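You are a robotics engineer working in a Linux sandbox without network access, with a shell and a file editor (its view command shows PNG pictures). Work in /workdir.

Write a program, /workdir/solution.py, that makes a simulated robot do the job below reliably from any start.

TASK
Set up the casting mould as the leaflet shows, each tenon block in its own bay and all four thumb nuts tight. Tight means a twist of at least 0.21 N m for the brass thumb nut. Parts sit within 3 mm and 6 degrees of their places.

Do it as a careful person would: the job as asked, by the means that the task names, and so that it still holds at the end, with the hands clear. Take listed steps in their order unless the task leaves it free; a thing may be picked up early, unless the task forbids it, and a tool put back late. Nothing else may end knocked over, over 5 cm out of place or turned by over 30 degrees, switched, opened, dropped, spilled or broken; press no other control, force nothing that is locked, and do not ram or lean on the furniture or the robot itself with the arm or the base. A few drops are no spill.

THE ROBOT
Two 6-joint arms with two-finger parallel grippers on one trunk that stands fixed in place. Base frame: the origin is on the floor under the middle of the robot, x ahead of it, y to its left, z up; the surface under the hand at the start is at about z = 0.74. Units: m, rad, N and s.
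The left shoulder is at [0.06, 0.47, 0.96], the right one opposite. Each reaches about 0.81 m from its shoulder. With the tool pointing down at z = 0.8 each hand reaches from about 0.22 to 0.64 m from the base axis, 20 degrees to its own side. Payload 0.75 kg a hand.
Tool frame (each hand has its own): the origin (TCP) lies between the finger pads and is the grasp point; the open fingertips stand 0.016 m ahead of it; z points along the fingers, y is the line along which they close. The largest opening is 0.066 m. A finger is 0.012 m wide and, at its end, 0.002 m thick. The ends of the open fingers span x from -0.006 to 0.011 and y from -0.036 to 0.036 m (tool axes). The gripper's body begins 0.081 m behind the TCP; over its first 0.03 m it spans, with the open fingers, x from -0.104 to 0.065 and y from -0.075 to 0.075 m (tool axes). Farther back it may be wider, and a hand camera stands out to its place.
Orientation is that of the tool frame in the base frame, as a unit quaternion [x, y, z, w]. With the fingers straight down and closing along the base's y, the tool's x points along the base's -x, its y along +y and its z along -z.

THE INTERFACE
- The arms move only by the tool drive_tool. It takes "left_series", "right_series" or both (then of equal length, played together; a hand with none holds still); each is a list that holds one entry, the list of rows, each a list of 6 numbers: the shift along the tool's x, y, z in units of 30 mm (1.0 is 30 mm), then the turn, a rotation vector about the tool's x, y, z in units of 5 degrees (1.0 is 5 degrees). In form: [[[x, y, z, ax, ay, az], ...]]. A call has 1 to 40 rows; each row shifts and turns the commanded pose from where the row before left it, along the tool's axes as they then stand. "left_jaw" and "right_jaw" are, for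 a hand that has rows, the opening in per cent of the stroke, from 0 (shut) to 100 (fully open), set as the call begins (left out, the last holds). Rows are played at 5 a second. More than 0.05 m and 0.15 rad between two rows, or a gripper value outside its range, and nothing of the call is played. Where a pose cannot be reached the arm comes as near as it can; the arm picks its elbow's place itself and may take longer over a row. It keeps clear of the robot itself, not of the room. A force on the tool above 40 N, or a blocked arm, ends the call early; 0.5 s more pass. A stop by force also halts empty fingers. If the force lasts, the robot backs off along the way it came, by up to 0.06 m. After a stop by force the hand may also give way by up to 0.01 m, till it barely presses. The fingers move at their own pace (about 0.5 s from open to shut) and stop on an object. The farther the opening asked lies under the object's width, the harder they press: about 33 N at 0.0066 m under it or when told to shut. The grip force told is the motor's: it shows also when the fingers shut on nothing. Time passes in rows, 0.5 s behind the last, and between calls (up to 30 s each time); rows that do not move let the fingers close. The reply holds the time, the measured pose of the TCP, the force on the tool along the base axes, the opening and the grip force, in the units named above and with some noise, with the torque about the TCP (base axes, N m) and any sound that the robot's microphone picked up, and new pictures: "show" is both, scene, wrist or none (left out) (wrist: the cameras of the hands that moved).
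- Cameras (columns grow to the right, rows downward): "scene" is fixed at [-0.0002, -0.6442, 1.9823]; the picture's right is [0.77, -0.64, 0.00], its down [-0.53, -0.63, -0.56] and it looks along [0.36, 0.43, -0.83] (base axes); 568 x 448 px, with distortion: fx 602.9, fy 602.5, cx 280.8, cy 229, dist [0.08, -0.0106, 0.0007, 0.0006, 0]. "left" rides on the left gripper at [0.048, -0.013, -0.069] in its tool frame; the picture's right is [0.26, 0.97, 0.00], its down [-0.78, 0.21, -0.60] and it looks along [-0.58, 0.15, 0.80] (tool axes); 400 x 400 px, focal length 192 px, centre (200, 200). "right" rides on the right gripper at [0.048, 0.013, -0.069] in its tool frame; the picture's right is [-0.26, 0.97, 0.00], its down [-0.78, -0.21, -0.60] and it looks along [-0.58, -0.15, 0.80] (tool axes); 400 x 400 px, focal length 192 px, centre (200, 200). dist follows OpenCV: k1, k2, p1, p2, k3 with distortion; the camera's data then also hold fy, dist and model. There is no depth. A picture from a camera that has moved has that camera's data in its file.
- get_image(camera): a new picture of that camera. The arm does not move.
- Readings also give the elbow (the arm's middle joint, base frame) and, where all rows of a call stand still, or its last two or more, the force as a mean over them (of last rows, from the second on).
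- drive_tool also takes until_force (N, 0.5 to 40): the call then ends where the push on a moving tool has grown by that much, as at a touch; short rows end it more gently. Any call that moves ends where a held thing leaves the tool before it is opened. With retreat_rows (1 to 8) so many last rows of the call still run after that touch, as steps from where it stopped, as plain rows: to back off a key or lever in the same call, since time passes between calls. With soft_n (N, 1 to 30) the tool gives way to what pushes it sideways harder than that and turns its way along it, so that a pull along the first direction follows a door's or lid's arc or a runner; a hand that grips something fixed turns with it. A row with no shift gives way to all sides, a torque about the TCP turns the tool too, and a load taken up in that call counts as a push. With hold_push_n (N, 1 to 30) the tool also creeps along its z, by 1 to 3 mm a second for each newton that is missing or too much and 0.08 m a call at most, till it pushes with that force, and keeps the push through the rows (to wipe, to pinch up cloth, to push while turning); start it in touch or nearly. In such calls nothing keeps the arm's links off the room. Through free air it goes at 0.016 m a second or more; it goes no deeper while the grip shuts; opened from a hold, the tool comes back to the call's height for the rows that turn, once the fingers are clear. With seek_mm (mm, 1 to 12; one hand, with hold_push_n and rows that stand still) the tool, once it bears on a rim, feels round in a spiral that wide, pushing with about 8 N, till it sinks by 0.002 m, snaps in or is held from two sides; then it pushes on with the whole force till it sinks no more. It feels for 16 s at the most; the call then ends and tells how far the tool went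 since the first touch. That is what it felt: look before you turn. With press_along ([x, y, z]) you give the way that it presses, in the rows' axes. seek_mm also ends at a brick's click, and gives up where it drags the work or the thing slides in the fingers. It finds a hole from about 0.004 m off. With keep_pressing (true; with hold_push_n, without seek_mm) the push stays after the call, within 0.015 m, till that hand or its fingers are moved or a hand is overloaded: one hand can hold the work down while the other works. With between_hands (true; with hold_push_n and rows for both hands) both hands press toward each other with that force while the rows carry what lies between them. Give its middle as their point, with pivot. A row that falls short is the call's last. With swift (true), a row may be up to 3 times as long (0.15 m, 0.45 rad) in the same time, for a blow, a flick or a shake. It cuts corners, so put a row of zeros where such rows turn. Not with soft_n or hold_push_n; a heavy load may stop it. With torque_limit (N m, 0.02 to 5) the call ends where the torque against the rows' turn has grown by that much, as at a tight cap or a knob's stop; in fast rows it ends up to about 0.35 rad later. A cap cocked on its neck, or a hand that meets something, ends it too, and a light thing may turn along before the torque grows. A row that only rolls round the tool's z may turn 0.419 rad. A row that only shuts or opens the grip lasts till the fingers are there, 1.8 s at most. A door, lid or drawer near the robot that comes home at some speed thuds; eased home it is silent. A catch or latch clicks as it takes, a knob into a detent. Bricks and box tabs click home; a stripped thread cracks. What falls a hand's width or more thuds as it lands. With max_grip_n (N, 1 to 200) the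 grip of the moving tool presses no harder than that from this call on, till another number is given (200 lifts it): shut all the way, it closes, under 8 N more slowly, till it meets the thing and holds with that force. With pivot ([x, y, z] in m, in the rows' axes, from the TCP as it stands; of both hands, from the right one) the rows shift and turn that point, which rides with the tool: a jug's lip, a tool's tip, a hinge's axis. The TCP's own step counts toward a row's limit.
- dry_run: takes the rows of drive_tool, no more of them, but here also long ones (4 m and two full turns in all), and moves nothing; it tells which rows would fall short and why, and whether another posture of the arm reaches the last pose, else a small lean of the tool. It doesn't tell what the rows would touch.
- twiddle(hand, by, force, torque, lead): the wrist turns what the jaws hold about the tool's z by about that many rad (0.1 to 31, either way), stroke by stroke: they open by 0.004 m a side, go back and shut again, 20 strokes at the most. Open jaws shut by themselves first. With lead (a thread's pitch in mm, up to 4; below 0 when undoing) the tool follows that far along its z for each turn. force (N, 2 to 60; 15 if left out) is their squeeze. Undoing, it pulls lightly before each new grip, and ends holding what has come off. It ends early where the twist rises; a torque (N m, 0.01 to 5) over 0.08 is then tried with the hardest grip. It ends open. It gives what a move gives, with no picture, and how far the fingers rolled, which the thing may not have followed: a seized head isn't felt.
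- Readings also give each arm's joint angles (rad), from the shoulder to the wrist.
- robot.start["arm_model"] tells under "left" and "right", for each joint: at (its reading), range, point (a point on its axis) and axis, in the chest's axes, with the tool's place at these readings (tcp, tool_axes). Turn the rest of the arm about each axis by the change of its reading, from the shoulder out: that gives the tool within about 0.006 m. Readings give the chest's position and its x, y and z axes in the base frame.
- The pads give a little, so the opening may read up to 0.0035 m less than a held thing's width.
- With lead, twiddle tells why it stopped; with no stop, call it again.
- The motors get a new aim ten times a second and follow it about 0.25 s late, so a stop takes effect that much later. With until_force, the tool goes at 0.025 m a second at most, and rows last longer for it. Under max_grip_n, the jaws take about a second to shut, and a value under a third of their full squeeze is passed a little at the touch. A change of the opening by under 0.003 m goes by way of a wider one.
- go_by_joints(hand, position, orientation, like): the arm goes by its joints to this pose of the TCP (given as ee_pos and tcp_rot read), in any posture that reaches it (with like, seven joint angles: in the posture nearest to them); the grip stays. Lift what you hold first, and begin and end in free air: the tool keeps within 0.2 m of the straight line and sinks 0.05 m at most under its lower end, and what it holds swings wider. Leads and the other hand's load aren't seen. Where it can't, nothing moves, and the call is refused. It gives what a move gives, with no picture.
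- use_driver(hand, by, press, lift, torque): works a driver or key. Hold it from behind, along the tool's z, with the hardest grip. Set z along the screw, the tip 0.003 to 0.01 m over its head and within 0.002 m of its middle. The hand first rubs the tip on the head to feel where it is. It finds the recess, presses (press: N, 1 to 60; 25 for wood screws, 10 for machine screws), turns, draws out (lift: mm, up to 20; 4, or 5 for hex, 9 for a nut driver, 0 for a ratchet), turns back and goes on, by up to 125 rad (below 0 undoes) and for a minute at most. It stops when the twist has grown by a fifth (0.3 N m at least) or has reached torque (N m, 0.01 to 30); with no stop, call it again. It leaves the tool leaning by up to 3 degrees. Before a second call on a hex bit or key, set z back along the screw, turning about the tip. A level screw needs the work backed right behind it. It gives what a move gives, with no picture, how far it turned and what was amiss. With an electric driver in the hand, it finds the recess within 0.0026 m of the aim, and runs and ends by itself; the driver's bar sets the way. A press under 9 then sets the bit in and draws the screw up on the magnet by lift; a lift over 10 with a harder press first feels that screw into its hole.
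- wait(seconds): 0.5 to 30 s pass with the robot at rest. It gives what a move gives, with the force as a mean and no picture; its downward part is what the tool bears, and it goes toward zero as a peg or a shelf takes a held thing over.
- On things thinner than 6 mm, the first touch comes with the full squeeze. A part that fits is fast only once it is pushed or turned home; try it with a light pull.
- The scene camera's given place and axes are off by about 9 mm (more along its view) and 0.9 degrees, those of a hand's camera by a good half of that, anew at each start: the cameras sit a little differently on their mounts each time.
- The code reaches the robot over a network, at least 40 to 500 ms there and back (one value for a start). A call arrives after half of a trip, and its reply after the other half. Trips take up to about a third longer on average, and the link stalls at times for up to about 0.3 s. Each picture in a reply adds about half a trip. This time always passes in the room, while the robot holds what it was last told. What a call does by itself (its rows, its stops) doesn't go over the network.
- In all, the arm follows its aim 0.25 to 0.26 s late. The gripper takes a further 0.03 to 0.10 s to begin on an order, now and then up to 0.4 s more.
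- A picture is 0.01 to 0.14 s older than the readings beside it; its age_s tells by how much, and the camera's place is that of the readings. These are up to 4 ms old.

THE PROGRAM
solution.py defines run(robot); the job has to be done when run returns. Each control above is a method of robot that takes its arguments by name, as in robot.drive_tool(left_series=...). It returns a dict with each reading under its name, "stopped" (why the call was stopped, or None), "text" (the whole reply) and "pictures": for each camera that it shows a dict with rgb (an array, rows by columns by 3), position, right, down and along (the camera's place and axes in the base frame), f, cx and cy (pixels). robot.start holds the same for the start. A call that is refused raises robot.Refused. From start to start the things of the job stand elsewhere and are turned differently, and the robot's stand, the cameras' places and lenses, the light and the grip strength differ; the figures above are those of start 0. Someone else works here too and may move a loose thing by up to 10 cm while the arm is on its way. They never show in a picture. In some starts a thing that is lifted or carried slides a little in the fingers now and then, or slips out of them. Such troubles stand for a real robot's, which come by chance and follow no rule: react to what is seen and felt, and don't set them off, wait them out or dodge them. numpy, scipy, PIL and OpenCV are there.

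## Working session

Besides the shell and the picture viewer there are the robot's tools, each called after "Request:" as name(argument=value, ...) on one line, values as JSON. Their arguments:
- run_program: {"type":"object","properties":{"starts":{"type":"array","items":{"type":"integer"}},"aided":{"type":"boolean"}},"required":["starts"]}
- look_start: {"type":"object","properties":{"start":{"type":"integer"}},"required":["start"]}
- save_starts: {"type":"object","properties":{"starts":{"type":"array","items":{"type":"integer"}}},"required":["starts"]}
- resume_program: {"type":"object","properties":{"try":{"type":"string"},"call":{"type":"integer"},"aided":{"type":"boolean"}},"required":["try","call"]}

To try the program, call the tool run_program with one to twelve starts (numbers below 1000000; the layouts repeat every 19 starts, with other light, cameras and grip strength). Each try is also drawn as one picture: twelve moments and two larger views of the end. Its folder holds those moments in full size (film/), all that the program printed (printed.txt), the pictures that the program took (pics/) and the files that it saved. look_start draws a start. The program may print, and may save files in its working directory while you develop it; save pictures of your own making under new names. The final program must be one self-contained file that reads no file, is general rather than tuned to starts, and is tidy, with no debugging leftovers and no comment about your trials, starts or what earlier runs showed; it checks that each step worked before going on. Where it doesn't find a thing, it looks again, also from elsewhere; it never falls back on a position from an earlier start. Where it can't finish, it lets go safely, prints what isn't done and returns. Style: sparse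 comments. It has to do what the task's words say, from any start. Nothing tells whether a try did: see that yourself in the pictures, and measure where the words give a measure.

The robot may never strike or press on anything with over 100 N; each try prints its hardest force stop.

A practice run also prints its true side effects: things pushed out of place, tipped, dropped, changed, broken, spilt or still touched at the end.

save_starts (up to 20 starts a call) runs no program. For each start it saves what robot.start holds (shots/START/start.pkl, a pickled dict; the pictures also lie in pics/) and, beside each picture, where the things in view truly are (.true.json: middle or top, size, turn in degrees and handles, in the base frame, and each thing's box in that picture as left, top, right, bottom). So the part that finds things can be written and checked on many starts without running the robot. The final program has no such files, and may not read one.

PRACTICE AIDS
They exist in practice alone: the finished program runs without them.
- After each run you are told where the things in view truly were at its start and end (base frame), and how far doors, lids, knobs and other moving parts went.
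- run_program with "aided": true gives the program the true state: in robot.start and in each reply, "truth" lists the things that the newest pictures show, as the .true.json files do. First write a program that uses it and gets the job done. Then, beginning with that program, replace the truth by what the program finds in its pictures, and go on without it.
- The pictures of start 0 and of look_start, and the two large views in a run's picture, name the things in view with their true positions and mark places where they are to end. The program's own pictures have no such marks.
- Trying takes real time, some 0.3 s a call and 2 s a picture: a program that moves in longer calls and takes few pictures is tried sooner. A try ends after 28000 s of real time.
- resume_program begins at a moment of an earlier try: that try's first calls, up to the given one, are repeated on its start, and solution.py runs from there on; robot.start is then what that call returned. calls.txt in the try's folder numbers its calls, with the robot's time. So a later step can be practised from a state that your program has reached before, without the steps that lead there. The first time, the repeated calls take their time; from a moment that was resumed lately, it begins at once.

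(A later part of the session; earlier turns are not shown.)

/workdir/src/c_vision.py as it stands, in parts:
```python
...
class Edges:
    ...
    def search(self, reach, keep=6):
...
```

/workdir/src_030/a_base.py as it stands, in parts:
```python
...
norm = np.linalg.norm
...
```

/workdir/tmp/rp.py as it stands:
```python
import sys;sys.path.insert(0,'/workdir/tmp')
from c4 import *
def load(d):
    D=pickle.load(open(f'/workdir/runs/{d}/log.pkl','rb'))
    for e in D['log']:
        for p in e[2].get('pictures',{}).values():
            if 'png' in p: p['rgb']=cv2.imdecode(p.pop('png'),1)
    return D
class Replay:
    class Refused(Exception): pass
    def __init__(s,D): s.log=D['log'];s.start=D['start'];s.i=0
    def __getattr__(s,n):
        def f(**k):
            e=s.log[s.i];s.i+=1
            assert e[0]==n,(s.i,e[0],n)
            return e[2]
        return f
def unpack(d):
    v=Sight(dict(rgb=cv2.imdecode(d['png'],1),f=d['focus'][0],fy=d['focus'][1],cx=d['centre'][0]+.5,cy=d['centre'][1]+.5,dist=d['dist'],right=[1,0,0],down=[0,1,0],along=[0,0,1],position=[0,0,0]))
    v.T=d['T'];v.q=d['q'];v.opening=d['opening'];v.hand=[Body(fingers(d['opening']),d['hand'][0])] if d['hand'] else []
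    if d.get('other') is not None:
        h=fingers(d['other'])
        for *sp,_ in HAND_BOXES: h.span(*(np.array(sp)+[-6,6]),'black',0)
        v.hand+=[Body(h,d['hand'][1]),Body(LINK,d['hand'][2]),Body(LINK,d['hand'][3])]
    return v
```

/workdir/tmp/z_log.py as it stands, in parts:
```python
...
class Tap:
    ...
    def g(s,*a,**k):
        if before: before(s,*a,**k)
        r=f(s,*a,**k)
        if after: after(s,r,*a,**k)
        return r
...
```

```bash
cd /workdir && sed -n '/^def locate_camera/,$p' src/c_vision.py && cat src/d_parts.py src/i_run.py
```

```text
def locate_camera(view, scene, cov, play=1e-3, fitted=()):
    """Refine view.T against the tray and the plate, which may have slid by `play` mm with the parts fitted to it.

    Gives information and support."""
    start, plate, level = view.T.copy(), PLATE.T.copy(), np.eye(6)[[0, 1, 5]]
    held = [inv(start) @ body.T for body in view.hand]
    now = cov = block_diag(cov, level @ spread(play, 0.4 * play) @ level.T)
    for attempt in range(5):
        for part in fitted:
            part.T = part.seat.T
        edges = Edges(view, [*LANDMARKS, *fitted], scene + view.hand)
        if len(edges.point) < 25:
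            PLATE.T[:] = plate
            return np.zeros((6, 6)), 0.0
        on_plate = edges.index > 0
        edges.weight[edges.index >= len(LANDMARKS)] *= 0.25
        J = np.hstack([-edges.jacobian(view.T[:3, 3]), edges.jacobian(PLATE.T[:3, 3]) @ level.T * on_plate[:, None]])
        edges.search(search_reach(J, now))
        back = np.r_[gap(view.T, start), level @ gap(PLATE.T, plate)]
        step, info, fit = solve_edges(J, edges.offset, edges.score, edges.weight, back, cov, attempt == 0)
        view.T, PLATE.T[:] = nudged(view.T, step[:6]), nudged(PLATE.T, step[6:] @ level)
        for body, grip in zip(view.hand, held):
            body.T = view.T @ grip
        moved = np.std(J @ step)
        now = cov * min(1.0, (1.2 + 0.2 * moved) ** 2 / np.mean(((J @ cov) * J).sum(1)))
        if moved < 0.35:
            break
    if fit @ on_plate < 25:
        PLATE.T[:] = plate
    unsure = np.linalg.inv(info[6:, 6:] + np.linalg.inv(cov[6:, 6:]))
    return info[:6, :6] - info[:6, 6:] @ unsure @ info[6:, :6], float(np.average(fit, weights=edges.weight))


def locate_body(body, views, scene, cov):
    """Refine body.T against its edges in the views. Gives its covariance and the support."""
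    start, now = body.T.copy(), cov
    for attempt in range(5):
        found = [Edges(view, [body], scene + view.hand, 3.0) for view in views]
        J = np.vstack([edges.jacobian(body.T[:3, 3]) for edges in found])
        if len(J) < 8:
            body.T = start
            return cov, 0.0
        reach = min(search_reach(J, now), 24)
        found = [edges.search(reach) for edges in found]
        offset, score, weight, slack = (np.concatenate([getattr(edges, name) for edges in found])
                                        for name in ('offset', 'score', 'weight', 'slack'))
        step, info, fit = solve_edges(J / slack, offset / slack, score, weight, gap(body.T, start), cov, attempt == 0)
        body.T = nudged(body.T, step)
        moved = np.std(J @ step)
        now = cov * min(1.0, (1.2 + 0.2 * moved) ** 2 / np.mean(((J @ cov) * J).sum(1)))
        if moved < 0.3:
            break
    return np.linalg.inv(np.linalg.inv(cov) + info), float(np.average(fit, weights=weight))


# ---------------------------------------------------------------- the mould and its parts
# The working frame has its origin on the tray under the middle of the base plate as it first lies, with its axes.

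TABLE_Z, TRAY_HEIGHT = -12 * MM, 0.752
PLATE_TOP, RECESS_FLOOR, WALL_TOP, STUD_TOP = 22, 17, 64, 100
# Heights of a nut's middle where it rests on the start of the thread, and where it bears on its washer.
NUT_START, NUT_DOWN = 100.3, 92.6
STUDS = [(x, y) for x in (96, -96) for y in (42, -42)]
SLOTS = (69, 23, -23, -69)
RACK_Y, BAY_RACK, END_RACK, BAR_RACK = 255, (-98, -53, -8, 37), (86, 133), (-149, -205)
LEAFLET_LEAN = rot_y(30 * DEG)


def furniture():
    plate = Shape().span((-112, 112), (-108, 108), (0, PLATE_TOP), 'plate')
    for y in (-83, 83):
        plate.recess((0, y), PLATE_TOP, (167.2, 17.2))
    for x in (-46, 0, 46):
        plate.recess((x, 47), PLATE_TOP, (34, 47))
    studs = [Shape().cylinder(xy, (PLATE_TOP, PLATE_TOP + 4), 15.5, 'steel', 0.4)
             .cylinder(xy, (PLATE_TOP, 76), 7.4, 'shank', 1, (0, 1))
             .cylinder(xy, (76, STUD_TOP - 0.5), 7.4, 'steel', 1, (0, 1)) for xy in STUDS]
    tray = Shape().span((-125, 165.3), (-380, 380), (-12, 0), 'tray')
    tray.span((156.7, 165.3), (-380, 380), (0, 20.2), 'tray')
    clips, rails = Shape(), Shape()
    for x, thickness in [(x, 10) for x in BAY_RACK] + [(x, 16) for x in END_RACK]:
        for side, along in itertools.product((-1, 1), (-55, 55)):
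            clips.box((x + side * (thickness / 2 + 3.5), RACK_Y + along, 5), (5, 16, 10), 'tray', 0)
    for x in (-45, 75):
        rails.span((x - 6, x + 6), (-222, -132), (0, 10), 'tray', 0)
    leaflet = Shape().box(LEAFLET_LEAN @ [1, 0, 149], (2, 421, 298), 'paper', 1, LEAFLET_LEAN)
    leaflet.box(LEAFLET_LEAN @ [22, 0, 160], (40, 410, 240), 'paper', 0, LEAFLET_LEAN)
    leaflet.span((5, 190), (-210, 210), (-5, -1), 'paper', 0)
    table = Shape().span((-420, 400), (-740, 600), (-60, -12), 'table', 0)
    mould = np.eye(4)
    return [Body(shape) for shape in (table, tray, leaflet, clips, rails)] + [Body(shape, mould) for shape in [plate] + studs]


FURNITURE = furniture()
TABLE, TRAY, LEAFLET, CLIPS, RAILS, PLATE, *STUD_BODIES = FURNITURE
LEAFLET.T = pose((0.2, 0, -7 * MM))
LANDMARKS = [TRAY, PLATE] + STUD_BODIES


class Kind:
    """A sort of part. Its x is the long side and its z points up in the mould; sizes are in mm.

    `turns` leave it looking the same, `rests` are the other ways in which it can lie, and a round part has a
    `profile` of radius and height, from the top down."""

    def __init__(self, name, count, hue, size, shape, turns, rests, profile=None):
        self.name, self.count, self.hue, self.shape, self.is_round = name, count, hue, shape, profile is not None
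        self.half = np.array(size) * MM / 2
        self.quarter = np.sort(self.half)[1:].prod()
        self.turns, self.rests = [pose(R=R) for R in turns], [np.eye(3)] + rests
        if self.is_round:
            profile = np.array(profile) * MM
            self.skin, self.normals, self.areas = self.round_skin(profile)
            self.rim = np.array([(r * np.cos(a), r * np.sin(a), z) for a in np.arange(0, 360, 15) * DEG for r, z in profile])
        else:
            self.skin, self.normals, self.areas = self.box_skin()
            self.rim = self.half * np.vstack([np.linspace(CORNERS[i], CORNERS[j], 3 + 20 * (i ^ j == 4))
                                              for i, j in BOX_EDGES])

    def box_skin(self):
        counts = np.round(self.half / (3 * MM)).astype(int).clip(3, 14)
        ticks = [(np.arange(n) + 0.5) / n * 2 - 1 for n in counts]
        rows = []
        for axis, side in itertools.product(range(3), (-1, 1)):
            grid = list(itertools.product(*[[side] if k == axis else ticks[k] for k in range(3)]))
            area = 4 * self.half.prod() / self.half[axis] / len(grid)
            rows += [(self.half * g, side * np.eye(3)[axis], area) for g in grid]
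        return [np.array(column) for column in zip(*rows)]

    @staticmethod
    def round_skin(profile):
        line, rows = np.vstack([(0, profile[0, 1]), profile, (0, profile[-1, 1])]), []
        for start, step in zip(line, np.diff(line, axis=0)):
            for share, a in itertools.product((0.3, 0.8) if step[0] > 0 else (0.22, 0.72), np.arange(16) * np.pi / 8):
                (r, z), out, (dr, dz) = start + share * step, np.array([np.cos(a), np.sin(a), 0]), unit(step)
                rows.append((r * out + z * UP, dr * UP - dz * out, np.pi * r * norm(step) / 16))
        return [np.array(column) for column in zip(*rows)]

    def upright(self, T):
        """The equivalent pose whose z points most nearly up."""
        return max((T @ turn for turn in self.turns), key=lambda U: U[2, 2] + 1e-6 * np.trace(U[:3, :3].T @ T[:3, :3]))

    def nearest(self, T, to):
        """The equivalent pose that is turned least from another."""
        T = max((T @ turn for turn in self.turns), key=lambda U: (U[:3, :3] * to[:3, :3]).sum(0)[2 * self.is_round:].sum())
        if self.is_round:
            between = T[:3, :3].T @ to[:3, :3]
            T = T @ pose(R=rot_z(np.arctan2(between[1, 0] - between[0, 1], between[0, 0] + between[1, 1])))
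        return T

    def depth(self, R):
        """How far the part reaches below its middle."""
        return -(R[..., 2, :] @ self.rim.T).min(-1)


def kinds():
    flips, side = [np.eye(3), rot_x(np.pi), rot_y(np.pi), rot_z(np.pi)], rot_x(np.pi / 2)
    blocks = [Kind(f'{colour} tenon block', 1, colour, (45, 32, 32), Shape(3.4).box((0, 0, 0), (43.8, 30.8, 30.8), colour),
                   flips, [rot_y(np.pi / 2)]) for colour in ('red', 'green', 'blue')]
    end = Shape().span((-83, 83), (-8, 1.6), (-23, 23), 'yellow')
    cuts = [83] + [x + side * 5.5 for x in SLOTS for side in (1, -1)] + [-83]
    for ends in zip(cuts[::2], cuts[1::2]):
        end.span(ends, (1.6, 8), (-23, 23), 'yellow')
    bar = Shape().box((0, 0, 0), (220, 24, 12), 'alu').hole((96, 0), (-6, 6), 8.8).hole((-96, 0), (-6, 6), 8.8)
    washer = Shape().cylinder((0, 0), (-4.5, 4.5), 22, 'red').hole((0, 0), (-4.5, 4.5), 9)
    nut = Shape().cylinder((0, 0), (-2, 8), 30, 'brass').cylinder((0, 0), (-8, -2), 15, 'brass').hole((0, 0), (-8, 8), 8.5)
    return blocks + [
        Kind('end wall', 2, 'gold', (166, 16, 46), end, flips[::2], [side, side.T]),
        Kind('bay wall', 4, 'pale', (161, 10, 42), Shape().box((0, 0, 0), (161, 10, 42), 'white'), flips, [side]),
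        Kind('clamp bar', 2, 'pale', (220, 24, 12), bar, flips, [side]),
        Kind('washer', 4, 'red', (22, 22, 9), washer, flips[:2], [side], [(11, 4.5), (11, -4.5)]),
        Kind('thumb nut', 4, 'gold', (30, 30, 16), nut, flips[:1], [side, flips[1], rot_x(39 * DEG)],
             [(15, 8), (15, -2), (7.5, -8)])]


KINDS = kinds()
*BLOCKS, END_WALL, BAY_WALL, BAR, WASHER, NUT = KINDS


class Part(Body):
    def __init__(self, kind, T):
        super().__init__(kind.shape, T)
        self.kind, self.views, self.fit, self.racked, self.seat = kind, [], 0.0, False, None


def placed(x, y, z, yaw=0):
    return pose(np.array([x, y, z]) * MM, rot_z(yaw * DEG))


class Seat:
    """A part's place in the mould. `entry` is how far above it the part first meets its hole, slot or stud."""

    def __init__(self, kind, place, entry):
        self.kind, self.home, self.entry, self.part = kind, place, entry * MM, None
        self.clear()

    def clear(self):
        """`stage` counts what was done to a nut: run down, tightened, and found tight after the others."""
        if self.part:
            self.part.seat = None
        self.place, self.part, self.stage = self.home.copy(), None, 0

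    @property
    def T(self):
        return PLATE.T @ self.place

    def __str__(self):
        return '{} at ({:.0f}, {:.0f}) mm on the plate'.format(self.kind.name, *self.home[:2, 3] / MM)


def leaflet_steps():
    sunk = PLATE_TOP - RECESS_FLOOR
    return [
        [Seat(kind, placed(x, 47, RECESS_FLOOR + 16, 90), sunk) for kind, x in zip(BLOCKS[::-1], (46, 0, -46))],
        [Seat(END_WALL, placed(0, y, RECESS_FLOOR + 23, yaw), sunk) for y, yaw in ((-83, 0), (83, 180))],
        [Seat(BAY_WALL, placed(x, 0, PLATE_TOP + 21, 90), RECESS_FLOOR + 46 - PLATE_TOP) for x in SLOTS],
        [Seat(BAR, placed(0, y, WALL_TOP + 6), STUD_TOP - WALL_TOP) for y in (42, -42)],
        [Seat(WASHER, placed(x, y, WALL_TOP + 16.5), STUD_TOP - WALL_TOP - 12) for x, y in STUDS],
        [Seat(NUT, placed(x, y, NUT_START), STUD_TOP + 8 - NUT_START) for x, y in STUDS]]


RACKED = ([(BAY_WALL, placed(x, RACK_Y, 21, 90)) for x in BAY_RACK]
          + [(END_WALL, placed(x, RACK_Y, 23, 90)) for x in END_RACK]
          + [(BAR, placed(15, y, 16)) for y in BAR_RACK])


# The hand behind its fingers: rail, camera, camera housing and wrist, each with its spans in x, y, z and a pitch (mm).
HAND_BOXES = (((-20, 25), (-76, 76), (-111, -81), 11), ((25, 66), (-24, 24), (-91, -69), 7),
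              ((-106, -20), (-30, 30), (-150, -94), 17), ((-55, 36), (-36, 36), (-240, -111), 24))
HAND_BULK = Shape()
for *spans, _ in HAND_BOXES:
    HAND_BULK.span(*spans, 'black', 0)
LINK = Shape().span((-50, 50), (-50, 50), (-40, 340), 'black', 0)


def finger_sections(opening):
    """Cross-sections of the finger on the +y side, from its tip back: z, half width, inner y, outer y (mm)."""
    return np.array([(16, 4.8, 0, 2), (-26, 16, 2, 21), (-48, 28, 4, 26), (-81, 22, 6, 26)]) + [0, 0, opening / 2, opening / 2]


def hand_points(opening):
    """Points all over the hand, in the tool frame, for an opening in mm."""
    sections, points = finger_sections(opening), []
    for z in np.r_[16:-10:-2.5, -10:-82:-6]:
        half, inner, outer = (np.interp(-z, -sections[:, 0], column) for column in sections.T[1:])
        across = np.linspace(-half, half, 5)
        ring = [(x, y) for x in across for y in (inner, outer)] + [(x, (inner + outer) / 2) for x in (-half, half)]
        points += [(2.5 + x, side * y, z) for x, y in ring for side in (-1, 1)]
    for x, y, z, pitch in HAND_BOXES:
        ticks = [np.linspace(*ends, int((ends[1] - ends[0]) / pitch) + 2) for ends in (x, y, z)]
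        points += [p for p in itertools.product(*ticks) if p[0] in x or p[1] in y or p[2] in z]
    return np.array(points) * MM


def fingers(opening):
    """The fingers as they hide things from the hand's camera."""
    shape, sections = Shape(), finger_sections(opening)
    for side, k in itertools.product((-1, 1), range(3)):
        shape.hull([(2.5 + x, side * y, z) for z, half, inner, outer in sections[k:k + 2]
                    for x in (-half, half) for y in (inner - 0.3, outer)], 'black')
    return shape


def hand_shape(opening):
    """The whole hand, with some room to spare round its bulk."""
    shape = fingers(opening)
    for *spans, _ in HAND_BOXES:
        shape.span(*(np.array(spans) + [-6, 6]), 'black', 0)
    return shape




def run(robot):
    job = Job(robot)
    try:
        job.survey()
        job.assemble()
    except (Trouble, robot.Refused) as trouble:
        print(f'Stopped: {trouble}')
    job.withdraw()
    job.report()
```

```bash
cd /workdir && ls runs | tail -8 && cat runs/034*/printed.txt | cut -c1-170 | tail -70
```

```text
030_start40
030_start41
030_start42
030_start43
031_start39
032_start39
033_start39
034_start39
== far 5 t1935 NUT R /52 arc75
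L0.10 j42 - a-75 tw0.37 w41.6 end[-3.0, 4.0, -1.0] gap0.00 
L0.10 j42 - a-75 tw0.43 w41.6 end[-4.0, 4.0, -2.0] gap0.00 
L0.10 j42 - a-7 tw0.32 w41.6 end[-3.0, 4.0, -3.0] gap0.00 
L0.10 j42 - a-14 tw0.27 w41.6 end[-4.0, 3.0, -3.0] gap0.00 
L0.10 j42 - a-30 tw0.15 w41.6 end[-4.0, 4.0, -5.0] gap0.00 
L0.10 j42 - a-45 tw0.12 w41.6 end[-3.0, 2.0, -6.0] gap0.00 
L0.10 j42 - a-60 tw0.23 w41.6 end[-3.0, 4.0, -3.0] gap0.00 
27 t1994 plan thumb nut [-188.0, 42.0, -4.0] tilt0 right c0.1 lean10 [0.0, 0.0, 2.0] direct
30 t2001  confirm True fit0.45 [-0.0, 0.9, -0.2][66.6, -167.2, -0.0]
30 t2001 plan thumb nut [-188.0, 43.0, -4.0] tilt180 left c9.0 lean50 [0.0, 0.0, 0.0] stop
33 t2015  confirm True fit0.42 [-0.5, -0.4, 0.8][0.0, 0.0, -0.0]
48 t2045 plan thumb nut [-186.0, 120.0, 3.0] tilt90 left c1.3 lean44 [0.0, 0.0, 2.0] direct
51 t2053  confirm False fit0.58 [-1.1, 1.8, 0.0][-0.0, 0.0, -0.0]
55 t2062 plan thumb nut [-192.0, 116.0, -1.0] tilt39 left c0.3 lean24 [-0.0, -0.0, 2.0] direct
57 t2068  confirm True fit0.64 [5.2, 4.5, 4.0][98.1, -56.0, -47.5]
57 t2068 plan thumb nut [-187.0, 121.0, 3.0] tilt90 left c1.3 lean51 [0.0, 0.0, 2.0] direct
59 t2074  confirm True fit0.51 [0.1, 0.2, 0.5][0.1, -0.0, -0.6]
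96 t2136  SEATED thumb nut at (-96, -42) mm on the plate [0.36, 0.36][0.37, 0.37] 
== near 129 t2295 NUT R /4 arc180
L0.08 j0 - a-38 tw0.04 w28.9 end[1.0, -0.0, -1.0] gap0.86 b[496,-17,822]-88 n[400,-21,846]157
L0.08 j0 - a-38 tw0.06 w29.0 end[-0.0, 0.0, -0.0] gap0.81 b[495,-17,822]-88 n[400,-21,846]120
L0.08 j0 - a-37 tw-0.00 w29.1 end[1.0, 1.0, -0.0] gap0.53 b[495,-17,822]-88 n[400,-21,846]82
L0.08 j0 - a-37 tw0.04 w29.1 end[0.0, 0.0, -0.0] gap0.43 b[495,-17,822]-88 n[400,-21,846]45
L0.08 j0 - a-37 tw0.02 w28.8 end[1.0, 1.0, -0.0] gap0.30 b[495,-17,822]-88 n[400,-21,845]7
== far 152 t2344 NUT R /52 arc75
L0.10 j42 - a-38 tw-0.01 w42.4 end[-4.0, 4.0, -5.0] gap0.00 
L0.10 j42 - a-37 tw0.09 w42.4 end[-2.0, 1.0, -3.0] gap0.00 
L0.10 j42 - a-38 tw0.04 w42.4 end[1.0, 1.0, -2.0] gap0.00 
L0.10 j0 - a-38 tw0.03 w29.4 end[1.0, -0.0, 1.0] gap1.09 b[495,-17,822]-88 n[400,-21,845]7 n[592,-15,846]-81
L0.10 j0 - a-38 tw0.04 w28.9 end[1.0, -0.0, 0.0] gap0.95 b[495,-17,822]-88 n[399,-21,845]7 n[591,-15,846]-121
L0.10 j0 - a-38 tw0.07 w28.7 end[1.0, -1.0, 0.0] gap0.51 b[494,-18,822]-88 n[399,-21,845]7 n[591,-16,846]-158
L0.10 j0 - a-38 tw0.00 w29.0 end[1.0, -0.0, 1.0] gap0.45 b[494,-18,822]-89 n[399,-21,845]6 n[591,-16,846]165
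L0.10 j0 - a-38 tw-0.04 w29.0 end[1.0, -0.0, -1.0] gap0.27 b[494,-18,822]-89 n[399,-21,845]6 n[591,-16,845]126
L0.10 j0 - a-37 tw0.06 w28.5 end[1.0, -0.0, 1.0] gap0.28 b[494,-18,822]-89 n[398,-21,845]6 n[590,-16,845]87
L0.10 j0 - a-38 tw0.02 w28.7 end[1.0, -1.0, 0.0] gap-0.27 b[493,-19,822]-89 n[397,-21,845]6 n[589,-18,845]51
L0.10 j0 - a-37 tw0.04 w29.1 end[1.0, -1.0, 1.0] gap-0.18 b[493,-19,822]-89 n[398,-21,845]6 n[590,-18,845]13
L0.10 j0 - a-37 tw0.04 w29.1 end[1.0, -1.0, -1.0] gap-0.35 b[493,-19,822]-89 n[398,-21,845]6 n[590,-18,845]-26
L0.10 j0 - a-38 tw0.09 w28.7 end[1.0, -1.0, 0.0] gap-0.46 b[493,-19,822]-89 n[398,-21,845]6 n[590,-18,845]-64
L0.10 j0 - a-38 tw0.08 w28.3 end[2.0, -1.0, -1.0] gap-0.65 b[493,-19,822]-89 n[397,-22,845]6 n[589,-19,845]-97
L0.10 j0 - a-38 tw0.10 w28.8 end[2.0, -1.0, 0.0] gap-0.82 b[493,-19,822]-89 n[397,-22,845]6 n[589,-19,845]-126
L0.10 j0 - a-38 tw0.17 w28.5 end[2.0, -1.0, -1.0] gap-0.96 b[492,-20,822]-89 n[397,-22,845]6 n[589,-19,844]-155
L0.10 j0 - a-38 tw0.24 w28.6 end[2.0, -2.0, 0.0] gap-1.11 b[492,-20,822]-89 n[397,-22,845]6 n[589,-20,844]177
L0.10 j0 - a-38 tw0.21 w28.0 end[4.0, -2.0, 2.0] gap-2.03 b[490,-22,822]-91 n[394,-22,845]4 n[586,-24,844]171
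L0.10 j0 - a-38 tw0.08 w25.2 end[6.0, -4.0, -0.0] gap-2.03 b[486,-26,822]-93 n[390,-23,845]2 n[582,-31,844]166
EXC Trouble('the nut does not show on its stud')
seated 19 stages [1, 1, 1, 1] troubles 2 cpu 19
```

```bash
cd /workdir && for s in 32 33 34 35 36 37 38 39 40 41 42 43; do echo "== $s: $(grep -h '^seated' runs/030_start$s/printed.txt)"; python3 - <<E
import re
cur=None
for l in open('runs/030_start$s/trace.txt'):
    if 'SNAP tighten' in l: cur=[l.split('at ')[1].split(' mm')[0]];tw=[];g=''
    elif cur is not None and ' NUT ' in l and 'arc' in l: cur.append(' '.join(l.split()[3:5]))
    elif cur is not None and ' turn 5 ' in l:
        m=re.search(r'turn 5 (\d+) tw(-?[\d.]+).* g(\d+)',l);tw.append(('%d'%round(100*float(m.group(2))))+('i' if m.group(1)=='42' else ''));g=m.group(3) if m.group(1)=='0' else g
    elif cur is not None and ('NUT twist' in l or 'TROUBLE' in l):
        print(' ',*cur,'g'+g,' '.join(tw),'T' if 'TROUBLE' in l else '');cur=None
E
done 2>&1 | cut -c1-150 | head -90
```

```text
== 32: seated 19 stages [3, 3, 3, 3] troubles 8 cpu 162
  (96, 42) L /44 g0 -7i -4i 6 21 20 20 19 14 18 20 23 -24 T
  (96, 42) L /44 g33 -2i -3i 18 23 35 41 
  (-96, -42) L /4 g33 1i -1i 6 2 -4 -3 6 6 -6 1 8 1 0 0 12 59 50 
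  (96, -42) L /48 g32 6i 6i 16 20 24 27 26 28 32 35 45 
  (-96, 42) L /0 g33 5i -4i 37 50 
  (96, 42) L /40 g33 -7i -4i 4 24 21 6 15 21 19 7 
  (-96, -42) L /4 g32 -2i -6i 52 47 
  (96, -42) L /48 g33 7i 8i 22 30 28 29 33 30 24 27 
  (-96, 42) L /0 g33 -1i 1i 43 24 30 31 
== 33: seated 19 stages [1, 1, 1, 1] troubles 6 cpu 128
  (96, 42) L /48 g23 6i 4i 7 12 5 9 6 12 11 27 32 9 10 6 T
  (96, 42) L /52 g  T
  (96, 42) L /52 g  T
  (96, 42) L /52 g  T
  (96, 42) L /52 g  T
== 34: seated 18 stages [1, 1, 1, 0] troubles 5 cpu 133
== 35: seated 19 stages [3, 3, 3, 3] troubles 5 cpu 195
  (96, 42) L /48 g24 -2i -2i 6 7 27 -1 13 8 14 36 11 -4 T
  (96, 42) L /48 g32 2i 0i 40 41 
  (-96, -42) L /8 g33 1i 0i 6 3 0 4 5 6 -1 2 0 1 5 9 3 8 3 2 32 30 
  (96, -42) R /40 g33 -2i -6i 9 7 15 7 11 18 8 15 14 16 20 19 23 15 24 24 22 21 
  (-96, 42) L /0 g33 4i 4i 13 9 15 10 18 20 19 24 31 29 34 42 
  (96, 42) L /44 g33 1i 2i 46 49 
  (-96, -42) L /0 g33 1i 7i 36 53 
  (96, -42) R /48 g33 -5i -5i 20 20 23 23 10 34 23 26 12 27 9 8 -7 -13 
  (-96, 42) L /0 g32 9i 2i 38 42 
== 36: seated 0 stages [0, 0, 0, 0] troubles 5 cpu 27
== 37: seated 19 stages [2, 2, 2, 2] troubles 5 cpu 181
  (96, 42) L /52 g25 11i 8i 21 18 14 11 14 12 17 13 36 19 64 23 T
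  (96, 42) L /52 g24 14i 11i 44 36 48 50 
  (-96, -42) R /24 g25 -3i -1i 1 -1 5 4 3 4 4 2 29 17 13 15 13 16 17 13 
  (96, -42) R /52 g25 16i 14i 21 23 26 28 32 27 35 35 41 47 57 
  (-96, 42) L /8 g25 7i -4i 6 11 11 10 14 11 15 25 23 20 26 21 32 31 
  (96, 42) L /56 g13 20i 18i 36 36 36 28 41 49 25 T
  (96, 42) g  T
  (96, 42) g  T
  (96, 42) g  T
== 38: seated 19 stages [3, 3, 3, 3] troubles 4 cpu 124
  (96, 42) L /40 g32 0i 2i -2 -1 1 2 3 2 12 17 23 23 -27 T
  (96, 42) L /44 g33 -4i 0i 32 33 
  (-96, -42) R /4 g  T
  (-96, -42) R /4 g32 2i -3i 4 5 2 2 1 5 2 1 2 -1 4 15 50 46 
  (96, -42) R /44 g33 -2i -5i 1 6 3 10 12 12 17 18 17 23 29 25 45 44 
  (-96, 42) L /0 g33 2i 8i 15 5 17 11 16 21 23 23 24 31 40 38 
  (96, 42) L /44 g33 -2i 0i 42 47 
  (-96, -42) R /4 g33 0i -2i 53 54 
  (96, -42) R /44 g  T
  (96, -42) R /44 g30 -2i -1i -2 T
  (96, -42) R /52 g33 0i -3i 32 31 
  (-96, 42) L /0 g33 8i 4i 44 47 
== 39: seated 19 stages [3, 3, 3, 3] troubles 3 cpu 128
  (96, 42) L /40 g23 0i -3i 2 2 1 2 -1 -1 1 9 11 20 22 16 24 18 
  (-96, -42) R /4 g23 -3i -3i 7 4 3 3 1 5 4 5 2 2 7 35 3 3 9 10 10 
  (96, -42) R /48 g23 -1i -2i 3 8 -3 8 9 19 17 14 18 21 21 12 13 11 13 T
  (96, -42) R /48 g  T
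  (96, -42) R /40 g23 -2i -1i 16 12 21 16 18 16 20 20 22 20 21 22 18 24 
  (-96, 42) L /0 g23 2i 4i 12 10 7 17 9 9 9 15 22 20 26 24 29 35 42 
  (96, 42) L /44 g23 1i -3i 38 28 33 28 
  (-96, -42) R /0 g23 3i 0i 27 28 24 25 21 30 20 24 
  (96, -42) R /48 g22 0i -1i 12 15 17 16 14 18 14 11 
  (-96, 42) L /0 g  T
  (-96, 42) L /0 g23 6i 0i 38 23 22 23 28 26 24 24 
== 40: seated 10 stages [0, 0, 0, 0] troubles 7 cpu 138
== 41: seated 19 stages [3, 3, 3, 3] troubles 0 cpu 107
  (96, 42) L /40 g32 -6i -3i -1 0 0 12 45 47 
  (-96, -42) R /0 g32 -5i 4i -2 5 9 1 7 7 4 6 14 11 70 60 
  (96, -42) R /48 g32 5i 5i 19 17 15 15 19 22 29 29 35 37 
  (-96, 42) L /0 g32 0i -1i 16 8 14 12 19 20 34 30 
  (96, 42) L /40 g32 -7i -4i 46 48 
  (-96, -42) R /0 g32 -1i 0i 48 46 
  (96, -42) R /44 g32 2i 3i 40 50 
  (-96, 42) L /0 g31 1i -6i 32 40 
== 42: seated 19 stages [3, 3, 3, 3] troubles 5 cpu 147
  (96, 42) L /44 g33 8i 2i 12 39 12 14 16 20 19 25 20 20 24 25 27 29 
  (-96, -42) R /32 g33 -3i -1i -2 -1 1 -1 6 53 25 47 44 
  (96, -42) R /56 g33 18i 13i 29 23 32 23 35 34 44 40 45 48 
  (-96, 42) L /0 g33 0i -1i 12 8 11 16 15 8 21 21 33 28 
  (96, 42) L /48 g33 8i 10i 22 29 28 33 29 24 31 31 
  (-96, -42) R /32 g33 -4i -1i 38 38 
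  (96, -42) R /52 g33 16i 15i 48 51 
  (-96, 42) L /0 g33 0i -1i 36 28 32 39 
== 43: seated 3 stages [0, 0, 0, 0] troubles 4 cpu 188
```

```bash
cd /workdir && cat tmp/tw2.py; cat tmp/dr3.py | head -40
```

```text
import pickle,sys,re
import numpy as np
for run in sys.argv[1:]:
    print('=====',run)
    L=pickle.load(open(f'/workdir/runs/{run}/log.pkl','rb'))['log'];cur=None
    def state(n,seat):
        T=L[n-1][2].get('truth') or []
        bars=[t for t in T if 'bar' in t['name']];ends=[t for t in T if 'end wall' in t['name'] or 'bay wall' in t['name']]
        if not bars: return None
        ya=np.mean([(t['yaw']+180)%180-90 for t in bars]);c=np.mean([t['centre'] for t in bars],0)
        a=np.radians(ya);R=np.array([[np.cos(a),-np.sin(a)],[np.sin(a),np.cos(a)]])
        nuts=[t for t in T if 'nut' in t['name']]
        if len(bars)==2: p=c[:2]+R@np.array(seat)/1e3
        else: p=c[:2]+R@np.array([seat[0],0])/1e3
        nuts=[t for t in nuts if np.linalg.norm(np.array(t['centre'][:2])-p)<.02]
        return ya,(nuts[0]['yaw']-ya if nuts else np.nan),(np.array(nuts[0]['centre']) if nuts else p)
    def out():
        if not cur or not cur['T']: return
        S=cur['S'];d=lambda a,b:(a-b+180)%360-180
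        print(cur['n'],'g%.0f'%np.median(cur['g']),'idle',cur['I'],' '.join('%.0f(%s/%s)'%(100*(t-np.mean(cur['I'])),*(('%.0f'%d(a[1],b[1])).replace('nan','?') if a and b else '?','%.0f'%(a[0]-b[0]) if a and b else '?')) for t,a,b in zip(cur['T'],S,S[1:]+[None])))
    for l in open(f'/workdir/runs/{run}/trace.txt'):
        n=int(l.split()[0]) if l[0].isdigit() else 0
        if 'SNAP' in l:
            out();cur=dict(n=re.search(r'\((.*)\)',l)[1],T=[],I=[],S=[],g=[]) if 'tighten' in l else None
            if cur: seat=eval(cur['n'])
        elif cur is None: continue
        elif ' NUT ' in l and 'arc' in l: cur['n']+=l.strip().split('NUT')[1]
        elif '  gap' in l and cur['I']: cur['S'].append(state(n,seat))
        elif '  turn' in l:
            m=re.search(r'turn \d+ (\d+) tw(\S+) .* w(\S+) g(\d+)',l)
            if m[1]=='0': cur['T'].append(float(m[2]));cur['g'].append(float(m[4]))
            else: cur['I'].append(float(m[2]))
    out()
from rp import *
np.set_printoptions(suppress=True,linewidth=250,precision=2)
for run in sys.argv[1:]:
  D=pickle.load(open(f'/workdir/runs/{run}/log.pkl','rb'));L=D['log']
  for h in ('left','right'):
    s=np.array([-1,1,1,-1,1,-1]) if h=='left' else 1;out=[]
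    for n,(nm,k,r,tag,A) in enumerate(L[:-1],1):
        if nm=='go_by_joints' and k['hand']==h: out.append('A%d'%n)
        if nm=='drive_tool' and h+'_series' in k:
            aim=L[n][4][h=='right'][0];q=np.array(r[h+'_joint angles'])[[0,1,3,4,5,6]]*s
            if norm(aim-PARKED)<.05: g=gap(forward(aim),forward(q));out.append('%d:%s'%(n,','.join('%.0f'%x for x in g[:3]*1e3)))
    print(run[-2:],h[0],' '.join(out[:3]+['..']+out[3:][-9:]))
```

```bash
cd /workdir && python3 tmp/tw2.py 030_start32 030_start33 030_start35 030_start37 030_start38 030_start39 030_start41 030_start42 2>&1 | grep -v '^-96' | cut -c1-260
```

```text
===== 030_start32
96, 42 L /44 arc120 g33 idle [-0.07, -0.04] 12(0/0) 26(0/1) 26(0/0) 26(0/0) 24(0/0) 20(0/0) 24(0/0) 26(0/0) 29(0/0) -18(?/?)
96, 42 L /44 arc105 g33 idle [-0.02, -0.03] 20(-0/0) 26(0/0) 38(0/0) 44(?/?)
96, -42 L /48 arc60 g33 idle [0.06, 0.06] 10(?/0) 14(?/0) 18(?/0) 21(?/0) 20(?/0) 22(?/0) 26(?/0) 29(?/-0) 39(?/?)
96, 42 L /40 arc90 g33 idle [-0.07, -0.04] 10(0/0) 30(-0/0) 26(0/0) 12(0/0) 20(0/0) 26(0/0) 24(0/-0) 12(0/0)
96, -42 L /48 arc60 g33 idle [0.07, 0.08] 14(?/0) 22(?/0) 20(?/0) 21(?/0) 26(?/0) 22(?/0) 16(?/0) 20(?/0)
===== 030_start33
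96, 42 L /48 arc60 g33 idle [0.06, 0.04] 2(?/0) 7(?/0) 0(?/-0) 4(?/0) 1(?/0) 7(?/0) 6(?/0) 22(?/0) 27(?/1) 4(?/2) 5(?/0) 1(?/?)
===== 030_start35
96, 42 L /48 arc90 g33 idle [-0.02, -0.02] 8(?/0) 9(?/0) 29(?/0) 1(?/0) 15(?/0) 10(?/0) 16(?/0) 38(?/0) 13(?/2) -2(?/?)
96, 42 L /48 arc75 g32 idle [0.02, -0.0] 39(?/0) 40(?/?)
96, -42 R /40 arc90 g33 idle [-0.02, -0.06] 13(?/0) 11(?/0) 19(?/0) 11(?/0) 15(?/0) 22(?/0) 12(?/0) 19(?/0) 18(?/0) 20(?/0) 24(?/0) 23(?/0) 27(?/0) 19(?/0) 28(?/0) 28(?/0) 26(?/0) 25(?/0)
96, 42 L /44 arc75 g33 idle [0.01, 0.02] 44(?/-0) 48(?/?)
96, -42 R /48 arc105 g33 idle [-0.05, -0.05] 25(?/0) 25(?/0) 28(?/0) 28(?/0) 15(?/0) 39(?/0) 28(?/0) 31(?/0) 17(?/0) 32(?/0) 14(?/0) 13(?/0) -2(?/0) -8(?/-0)
===== 030_start37
96, 42 L /52 arc60 g25 idle [0.11, 0.08] 12(?/0) 8(?/0) 5(?/0) 2(?/0) 5(?/0) 2(?/0) 8(?/0) 4(?/0) 26(?/-0) 10(?/0) 55(?/0) 14(?/2)
96, 42 L /52 arc45 g25 idle [0.14, 0.11] 32(?/-0) 24(?/0) 36(?/0) 38(?/?)
96, -42 R /52 arc45 g25 idle [0.16, 0.14] 6(36/0) 8(39/0) 11(35/0) 13(30/0) 17(30/0) 12(29/0) 20(30/0) 20(28/0) 26(30/0) 32(29/0) 42(?/?)
96, 42 L /56 arc45 g25 idle [0.2, 0.18] 17(0/0) 17(0/0) 17(0/0) 9(0/0) 22(0/0) 30(0/2) 6(?/?)
===== 030_start38
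96, 42 L /40 arc90 g33 idle [0.0, 0.02] -3(?/0) -2(?/0) 0(?/0) 1(?/0) 2(?/0) 1(?/0) 11(?/0) 16(?/0) 22(?/0) 22(?/0) -28(?/?)
96, 42 L /44 arc75 g32 idle [-0.04, -0.0] 34(?/0) 35(?/?)
96, -42 R /44 arc75 g33 idle [-0.02, -0.05] 5(?/0) 10(?/0) 6(?/0) 14(?/0) 16(?/0) 16(?/0) 20(?/0) 22(?/0) 20(?/0) 26(?/0) 32(?/0) 29(?/0) 48(?/0) 48(?/?)
96, 42 L /44 arc75 g33 idle [-0.02, -0.0] 43(?/0) 48(?/?)
96, -42 R /44 arc75 g30 idle [-0.02, -0.01] -1(?/-2)
96, -42 R /52 arc75 g33 idle [-0.0, -0.03] 34(?/0) 32(?/?)
===== 030_start39
96, 42 L /40 arc90 g23 idle [0.0, -0.03] 4(?/0) 4(?/0) 2(?/-0) 4(?/0) 0(?/0) 0(?/0) 2(?/0) 10(?/0) 12(?/0) 22(?/0) 24(?/0) 18(?/0) 26(?/0) 20(?/0)
96, -42 R /48 arc75 g23 idle [-0.01, -0.02] 4(38/0) 10(32/0) -2(31/0) 10(29/0) 10(29/0) 20(30/0) 18(29/0) 16(30/0) 20(28/0) 22(29/0) 22(23/0) 14(10/0) 15(0/0) 12(7/2) 15(0/2)
96, -42 R /40 arc90 g23 idle [-0.02, -0.01] 18(?/0) 14(?/0) 22(?/0) 18(?/0) 20(?/0) 18(?/0) 22(?/0) 22(?/0) 24(?/0) 22(?/0) 22(?/0) 24(?/0) 20(?/0) 26(?/0)
96, 42 L /44 arc90 g23 idle [0.01, -0.03] 39(?/0) 29(?/0) 34(?/0) 29(?/?)
96, -42 R /48 arc105 g22 idle [0.0, -0.01] 12(?/0) 16(?/0) 18(?/0) 16(?/0) 15(?/0) 18(?/0) 15(?/0) 12(?/0)
===== 030_start41
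96, 42 L /40 arc90 g32 idle [-0.06, -0.03] 3(37/0) 4(38/-0) 4(37/0) 16(40/-0) 50(27/0) 52(?/?)
96, -42 R /48 arc90 g32 idle [0.05, 0.05] 14(?/0) 12(?/0) 10(?/0) 10(?/1) 14(?/0) 17(?/0) 24(?/0) 24(?/0) 30(?/0) 32(?/?)
96, 42 L /40 arc90 g32 idle [-0.07, -0.04] 52(0/0) 54(?/?)
96, -42 R /44 arc90 g32 idle [0.02, 0.03] 38(?/0) 48(?/?)
===== 030_start42
96, 42 L /44 arc60 g33 idle [0.08, 0.02] 7(?/0) 34(?/0) 7(?/0) 9(?/0) 11(?/0) 15(?/0) 14(?/0) 20(?/-0) 15(?/0) 15(?/0) 19(?/0) 20(?/0) 22(?/0) 24(?/0)
96, -42 R /56 arc45 g33 idle [0.18, 0.13] 13(40/0) 8(36/0) 16(30/0) 8(31/0) 19(33/0) 19(37/0) 29(37/0) 25(38/0) 30(32/0) 32(?/?)
96, 42 L /48 arc60 g33 idle [0.08, 0.1] 13(?/0) 20(?/0) 19(?/0) 24(?/0) 20(?/0) 15(?/0) 22(?/0) 22(?/0)
96, -42 R /52 arc45 g33 idle [0.16, 0.15] 32(28/0) 36(?/?)
```

```bash
cd /workdir && ls runs/034_start39 runs/034_start39/film runs/030_start39 | head -60
```

```text
runs/030_start39:
calls.txt
film
film.png
log.pkl
pics
printed.txt
snaps.pkl
solution.py
trace.txt

runs/034_start39:
calls.txt
film
film.png
log.pkl
pics
printed.txt
snaps.pkl
solution.py
trace.txt

runs/034_start39/film:
00_1921s.png
01_2024s.png
02_2024s.png
03_2131s.png
04_2131s.png
05_2243s.png
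06_2243s.png
07_2362s.png
08_2362s.png
09_2486s.png
10_2486s.png
11_2501s.png
```

View /workdir/runs/034_start39/film.png

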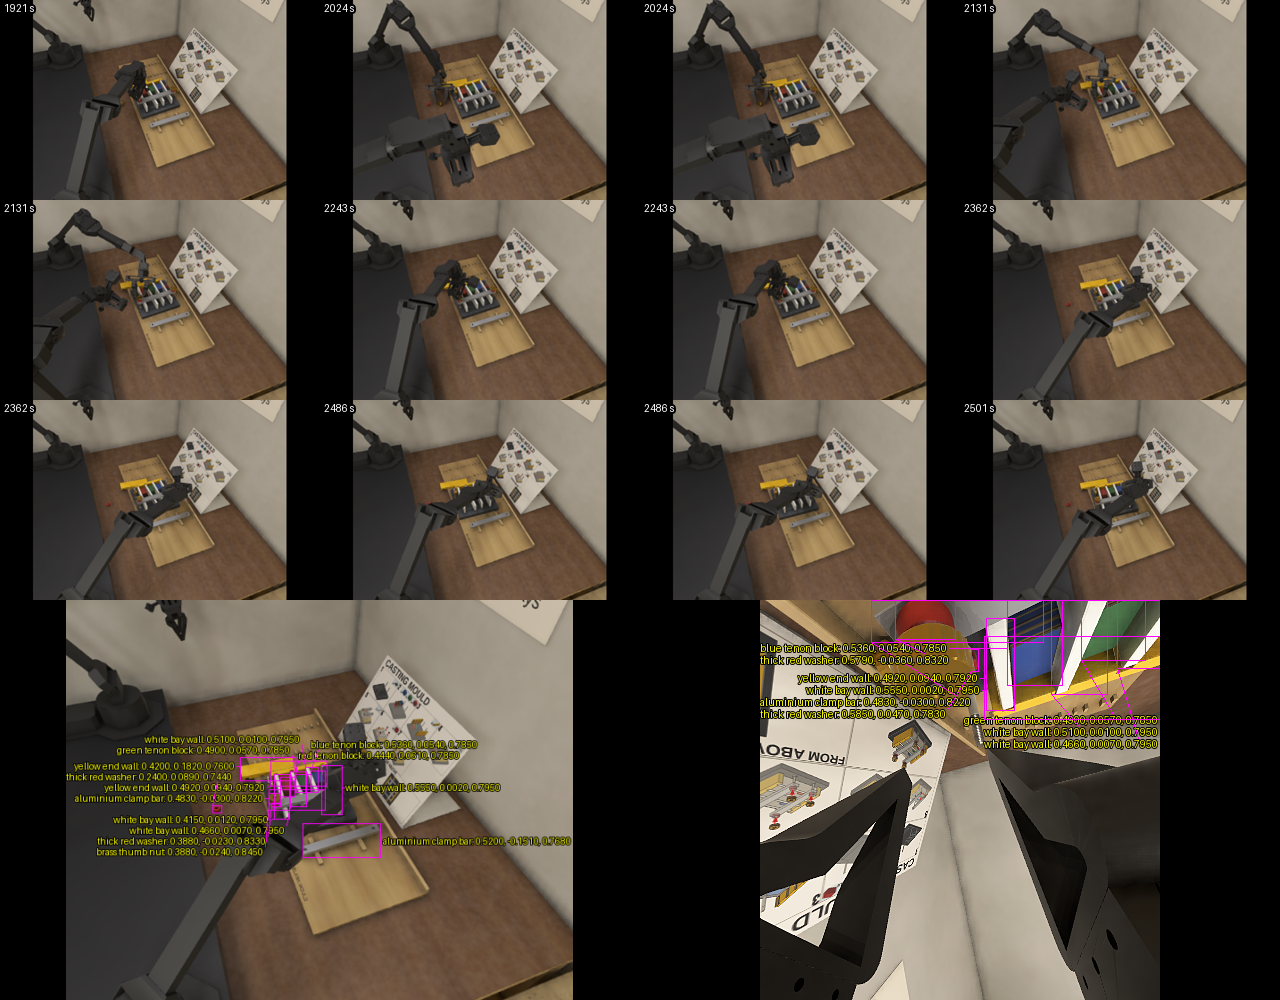

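```bash
cd /workdir && python3 - <<'E'
import re,glob,numpy as np
B={}
for f in sorted(glob.glob('runs/030_start*/trace.txt')):
    cur=None
    for l in open(f):
        if 'SNAP' in l: cur=('far' if '(96' in l else 'near','tight' if 'tighten' in l else 'run')
        m=re.search(r'turn (\d+) (\d+) .*end (\[.*\]) back (\[.*\])',l)
        if m: B.setdefault(cur+(m[2],),[]).append(eval(m[3])+eval(m[4]))
for k,v in sorted(B.items()):
    v=np.array(v);b=np.linalg.norm(v[:,3:]*[1,1,.4],axis=1);e=np.linalg.norm(v[:,:2],axis=1)
    print(k,len(v),'back pct',np.percentile(b,[50,80,90,95,99]).round(1),'end xy',np.percentile(e,[50,90,99]).round(1),'end z',np.percentile(v[:,2],[5,50,95]).round(1),'back z',np.percentile(v[:,5],[5,50,95]).round(1))
E
cat tmp/ed.py
```

```text
('far', 'run', '26') 475 back pct [0.8 1.4 2.1 3.5 7. ] end xy [ 1.6  5.2 10.7] end z [-4.8  0.   1.5] back z [-5.2  0.   1.5]
('far', 'tight', '0') 272 back pct [0.9 1.5 2.2 3.5 7.4] end xy [1.9 3.6 6.4] end z [-5.3  0.2  3. ] back z [-5.2  0.1  2. ]
('far', 'tight', '42') 68 back pct [1.7 2.8 3.4 4.3 4.9] end xy [5.4 7.2 8.4] end z [-9.3 -4.6  0.5] back z [-4.1  1.   4.6]
('near', 'run', '26') 190 back pct [1.1 1.8 2.3 2.6 4.7] end xy [1.5 3.1 5.4] end z [-2.3 -0.4  1.7] back z [-1.4 -0.1  1.6]
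('near', 'tight', '0') 214 back pct [0.9 1.3 1.6 1.8 2.2] end xy [1.  2.  4.1] end z [-1.5  0.   1.4] back z [-1.1 -0.   1.1]
('near', 'tight', '42') 52 back pct [1.3 1.8 2.4 2.6 3. ] end xy [1.2 2.8 4.8] end z [-5.6 -3.2 -1.6] back z [-2.5 -0.3  1.4]
import os
def P(f): return f if os.path.exists(f) else '/workdir/src/%s.py'%f
def sub(f,a,b):
    f=P(f);s=open(f).read();assert s.count(a)==1,(f,a,s.count(a));open(f,'w').write(s.replace(a,b))
def cut(f,a,z,b):
    f=P(f);s=open(f).read();assert s.count(a)==1,(f,a,s.count(a));i=s.index(a);j=s.index(z,i+1) if z else len(s);open(f,'w').write(s[:i]+b+s[j:])
```

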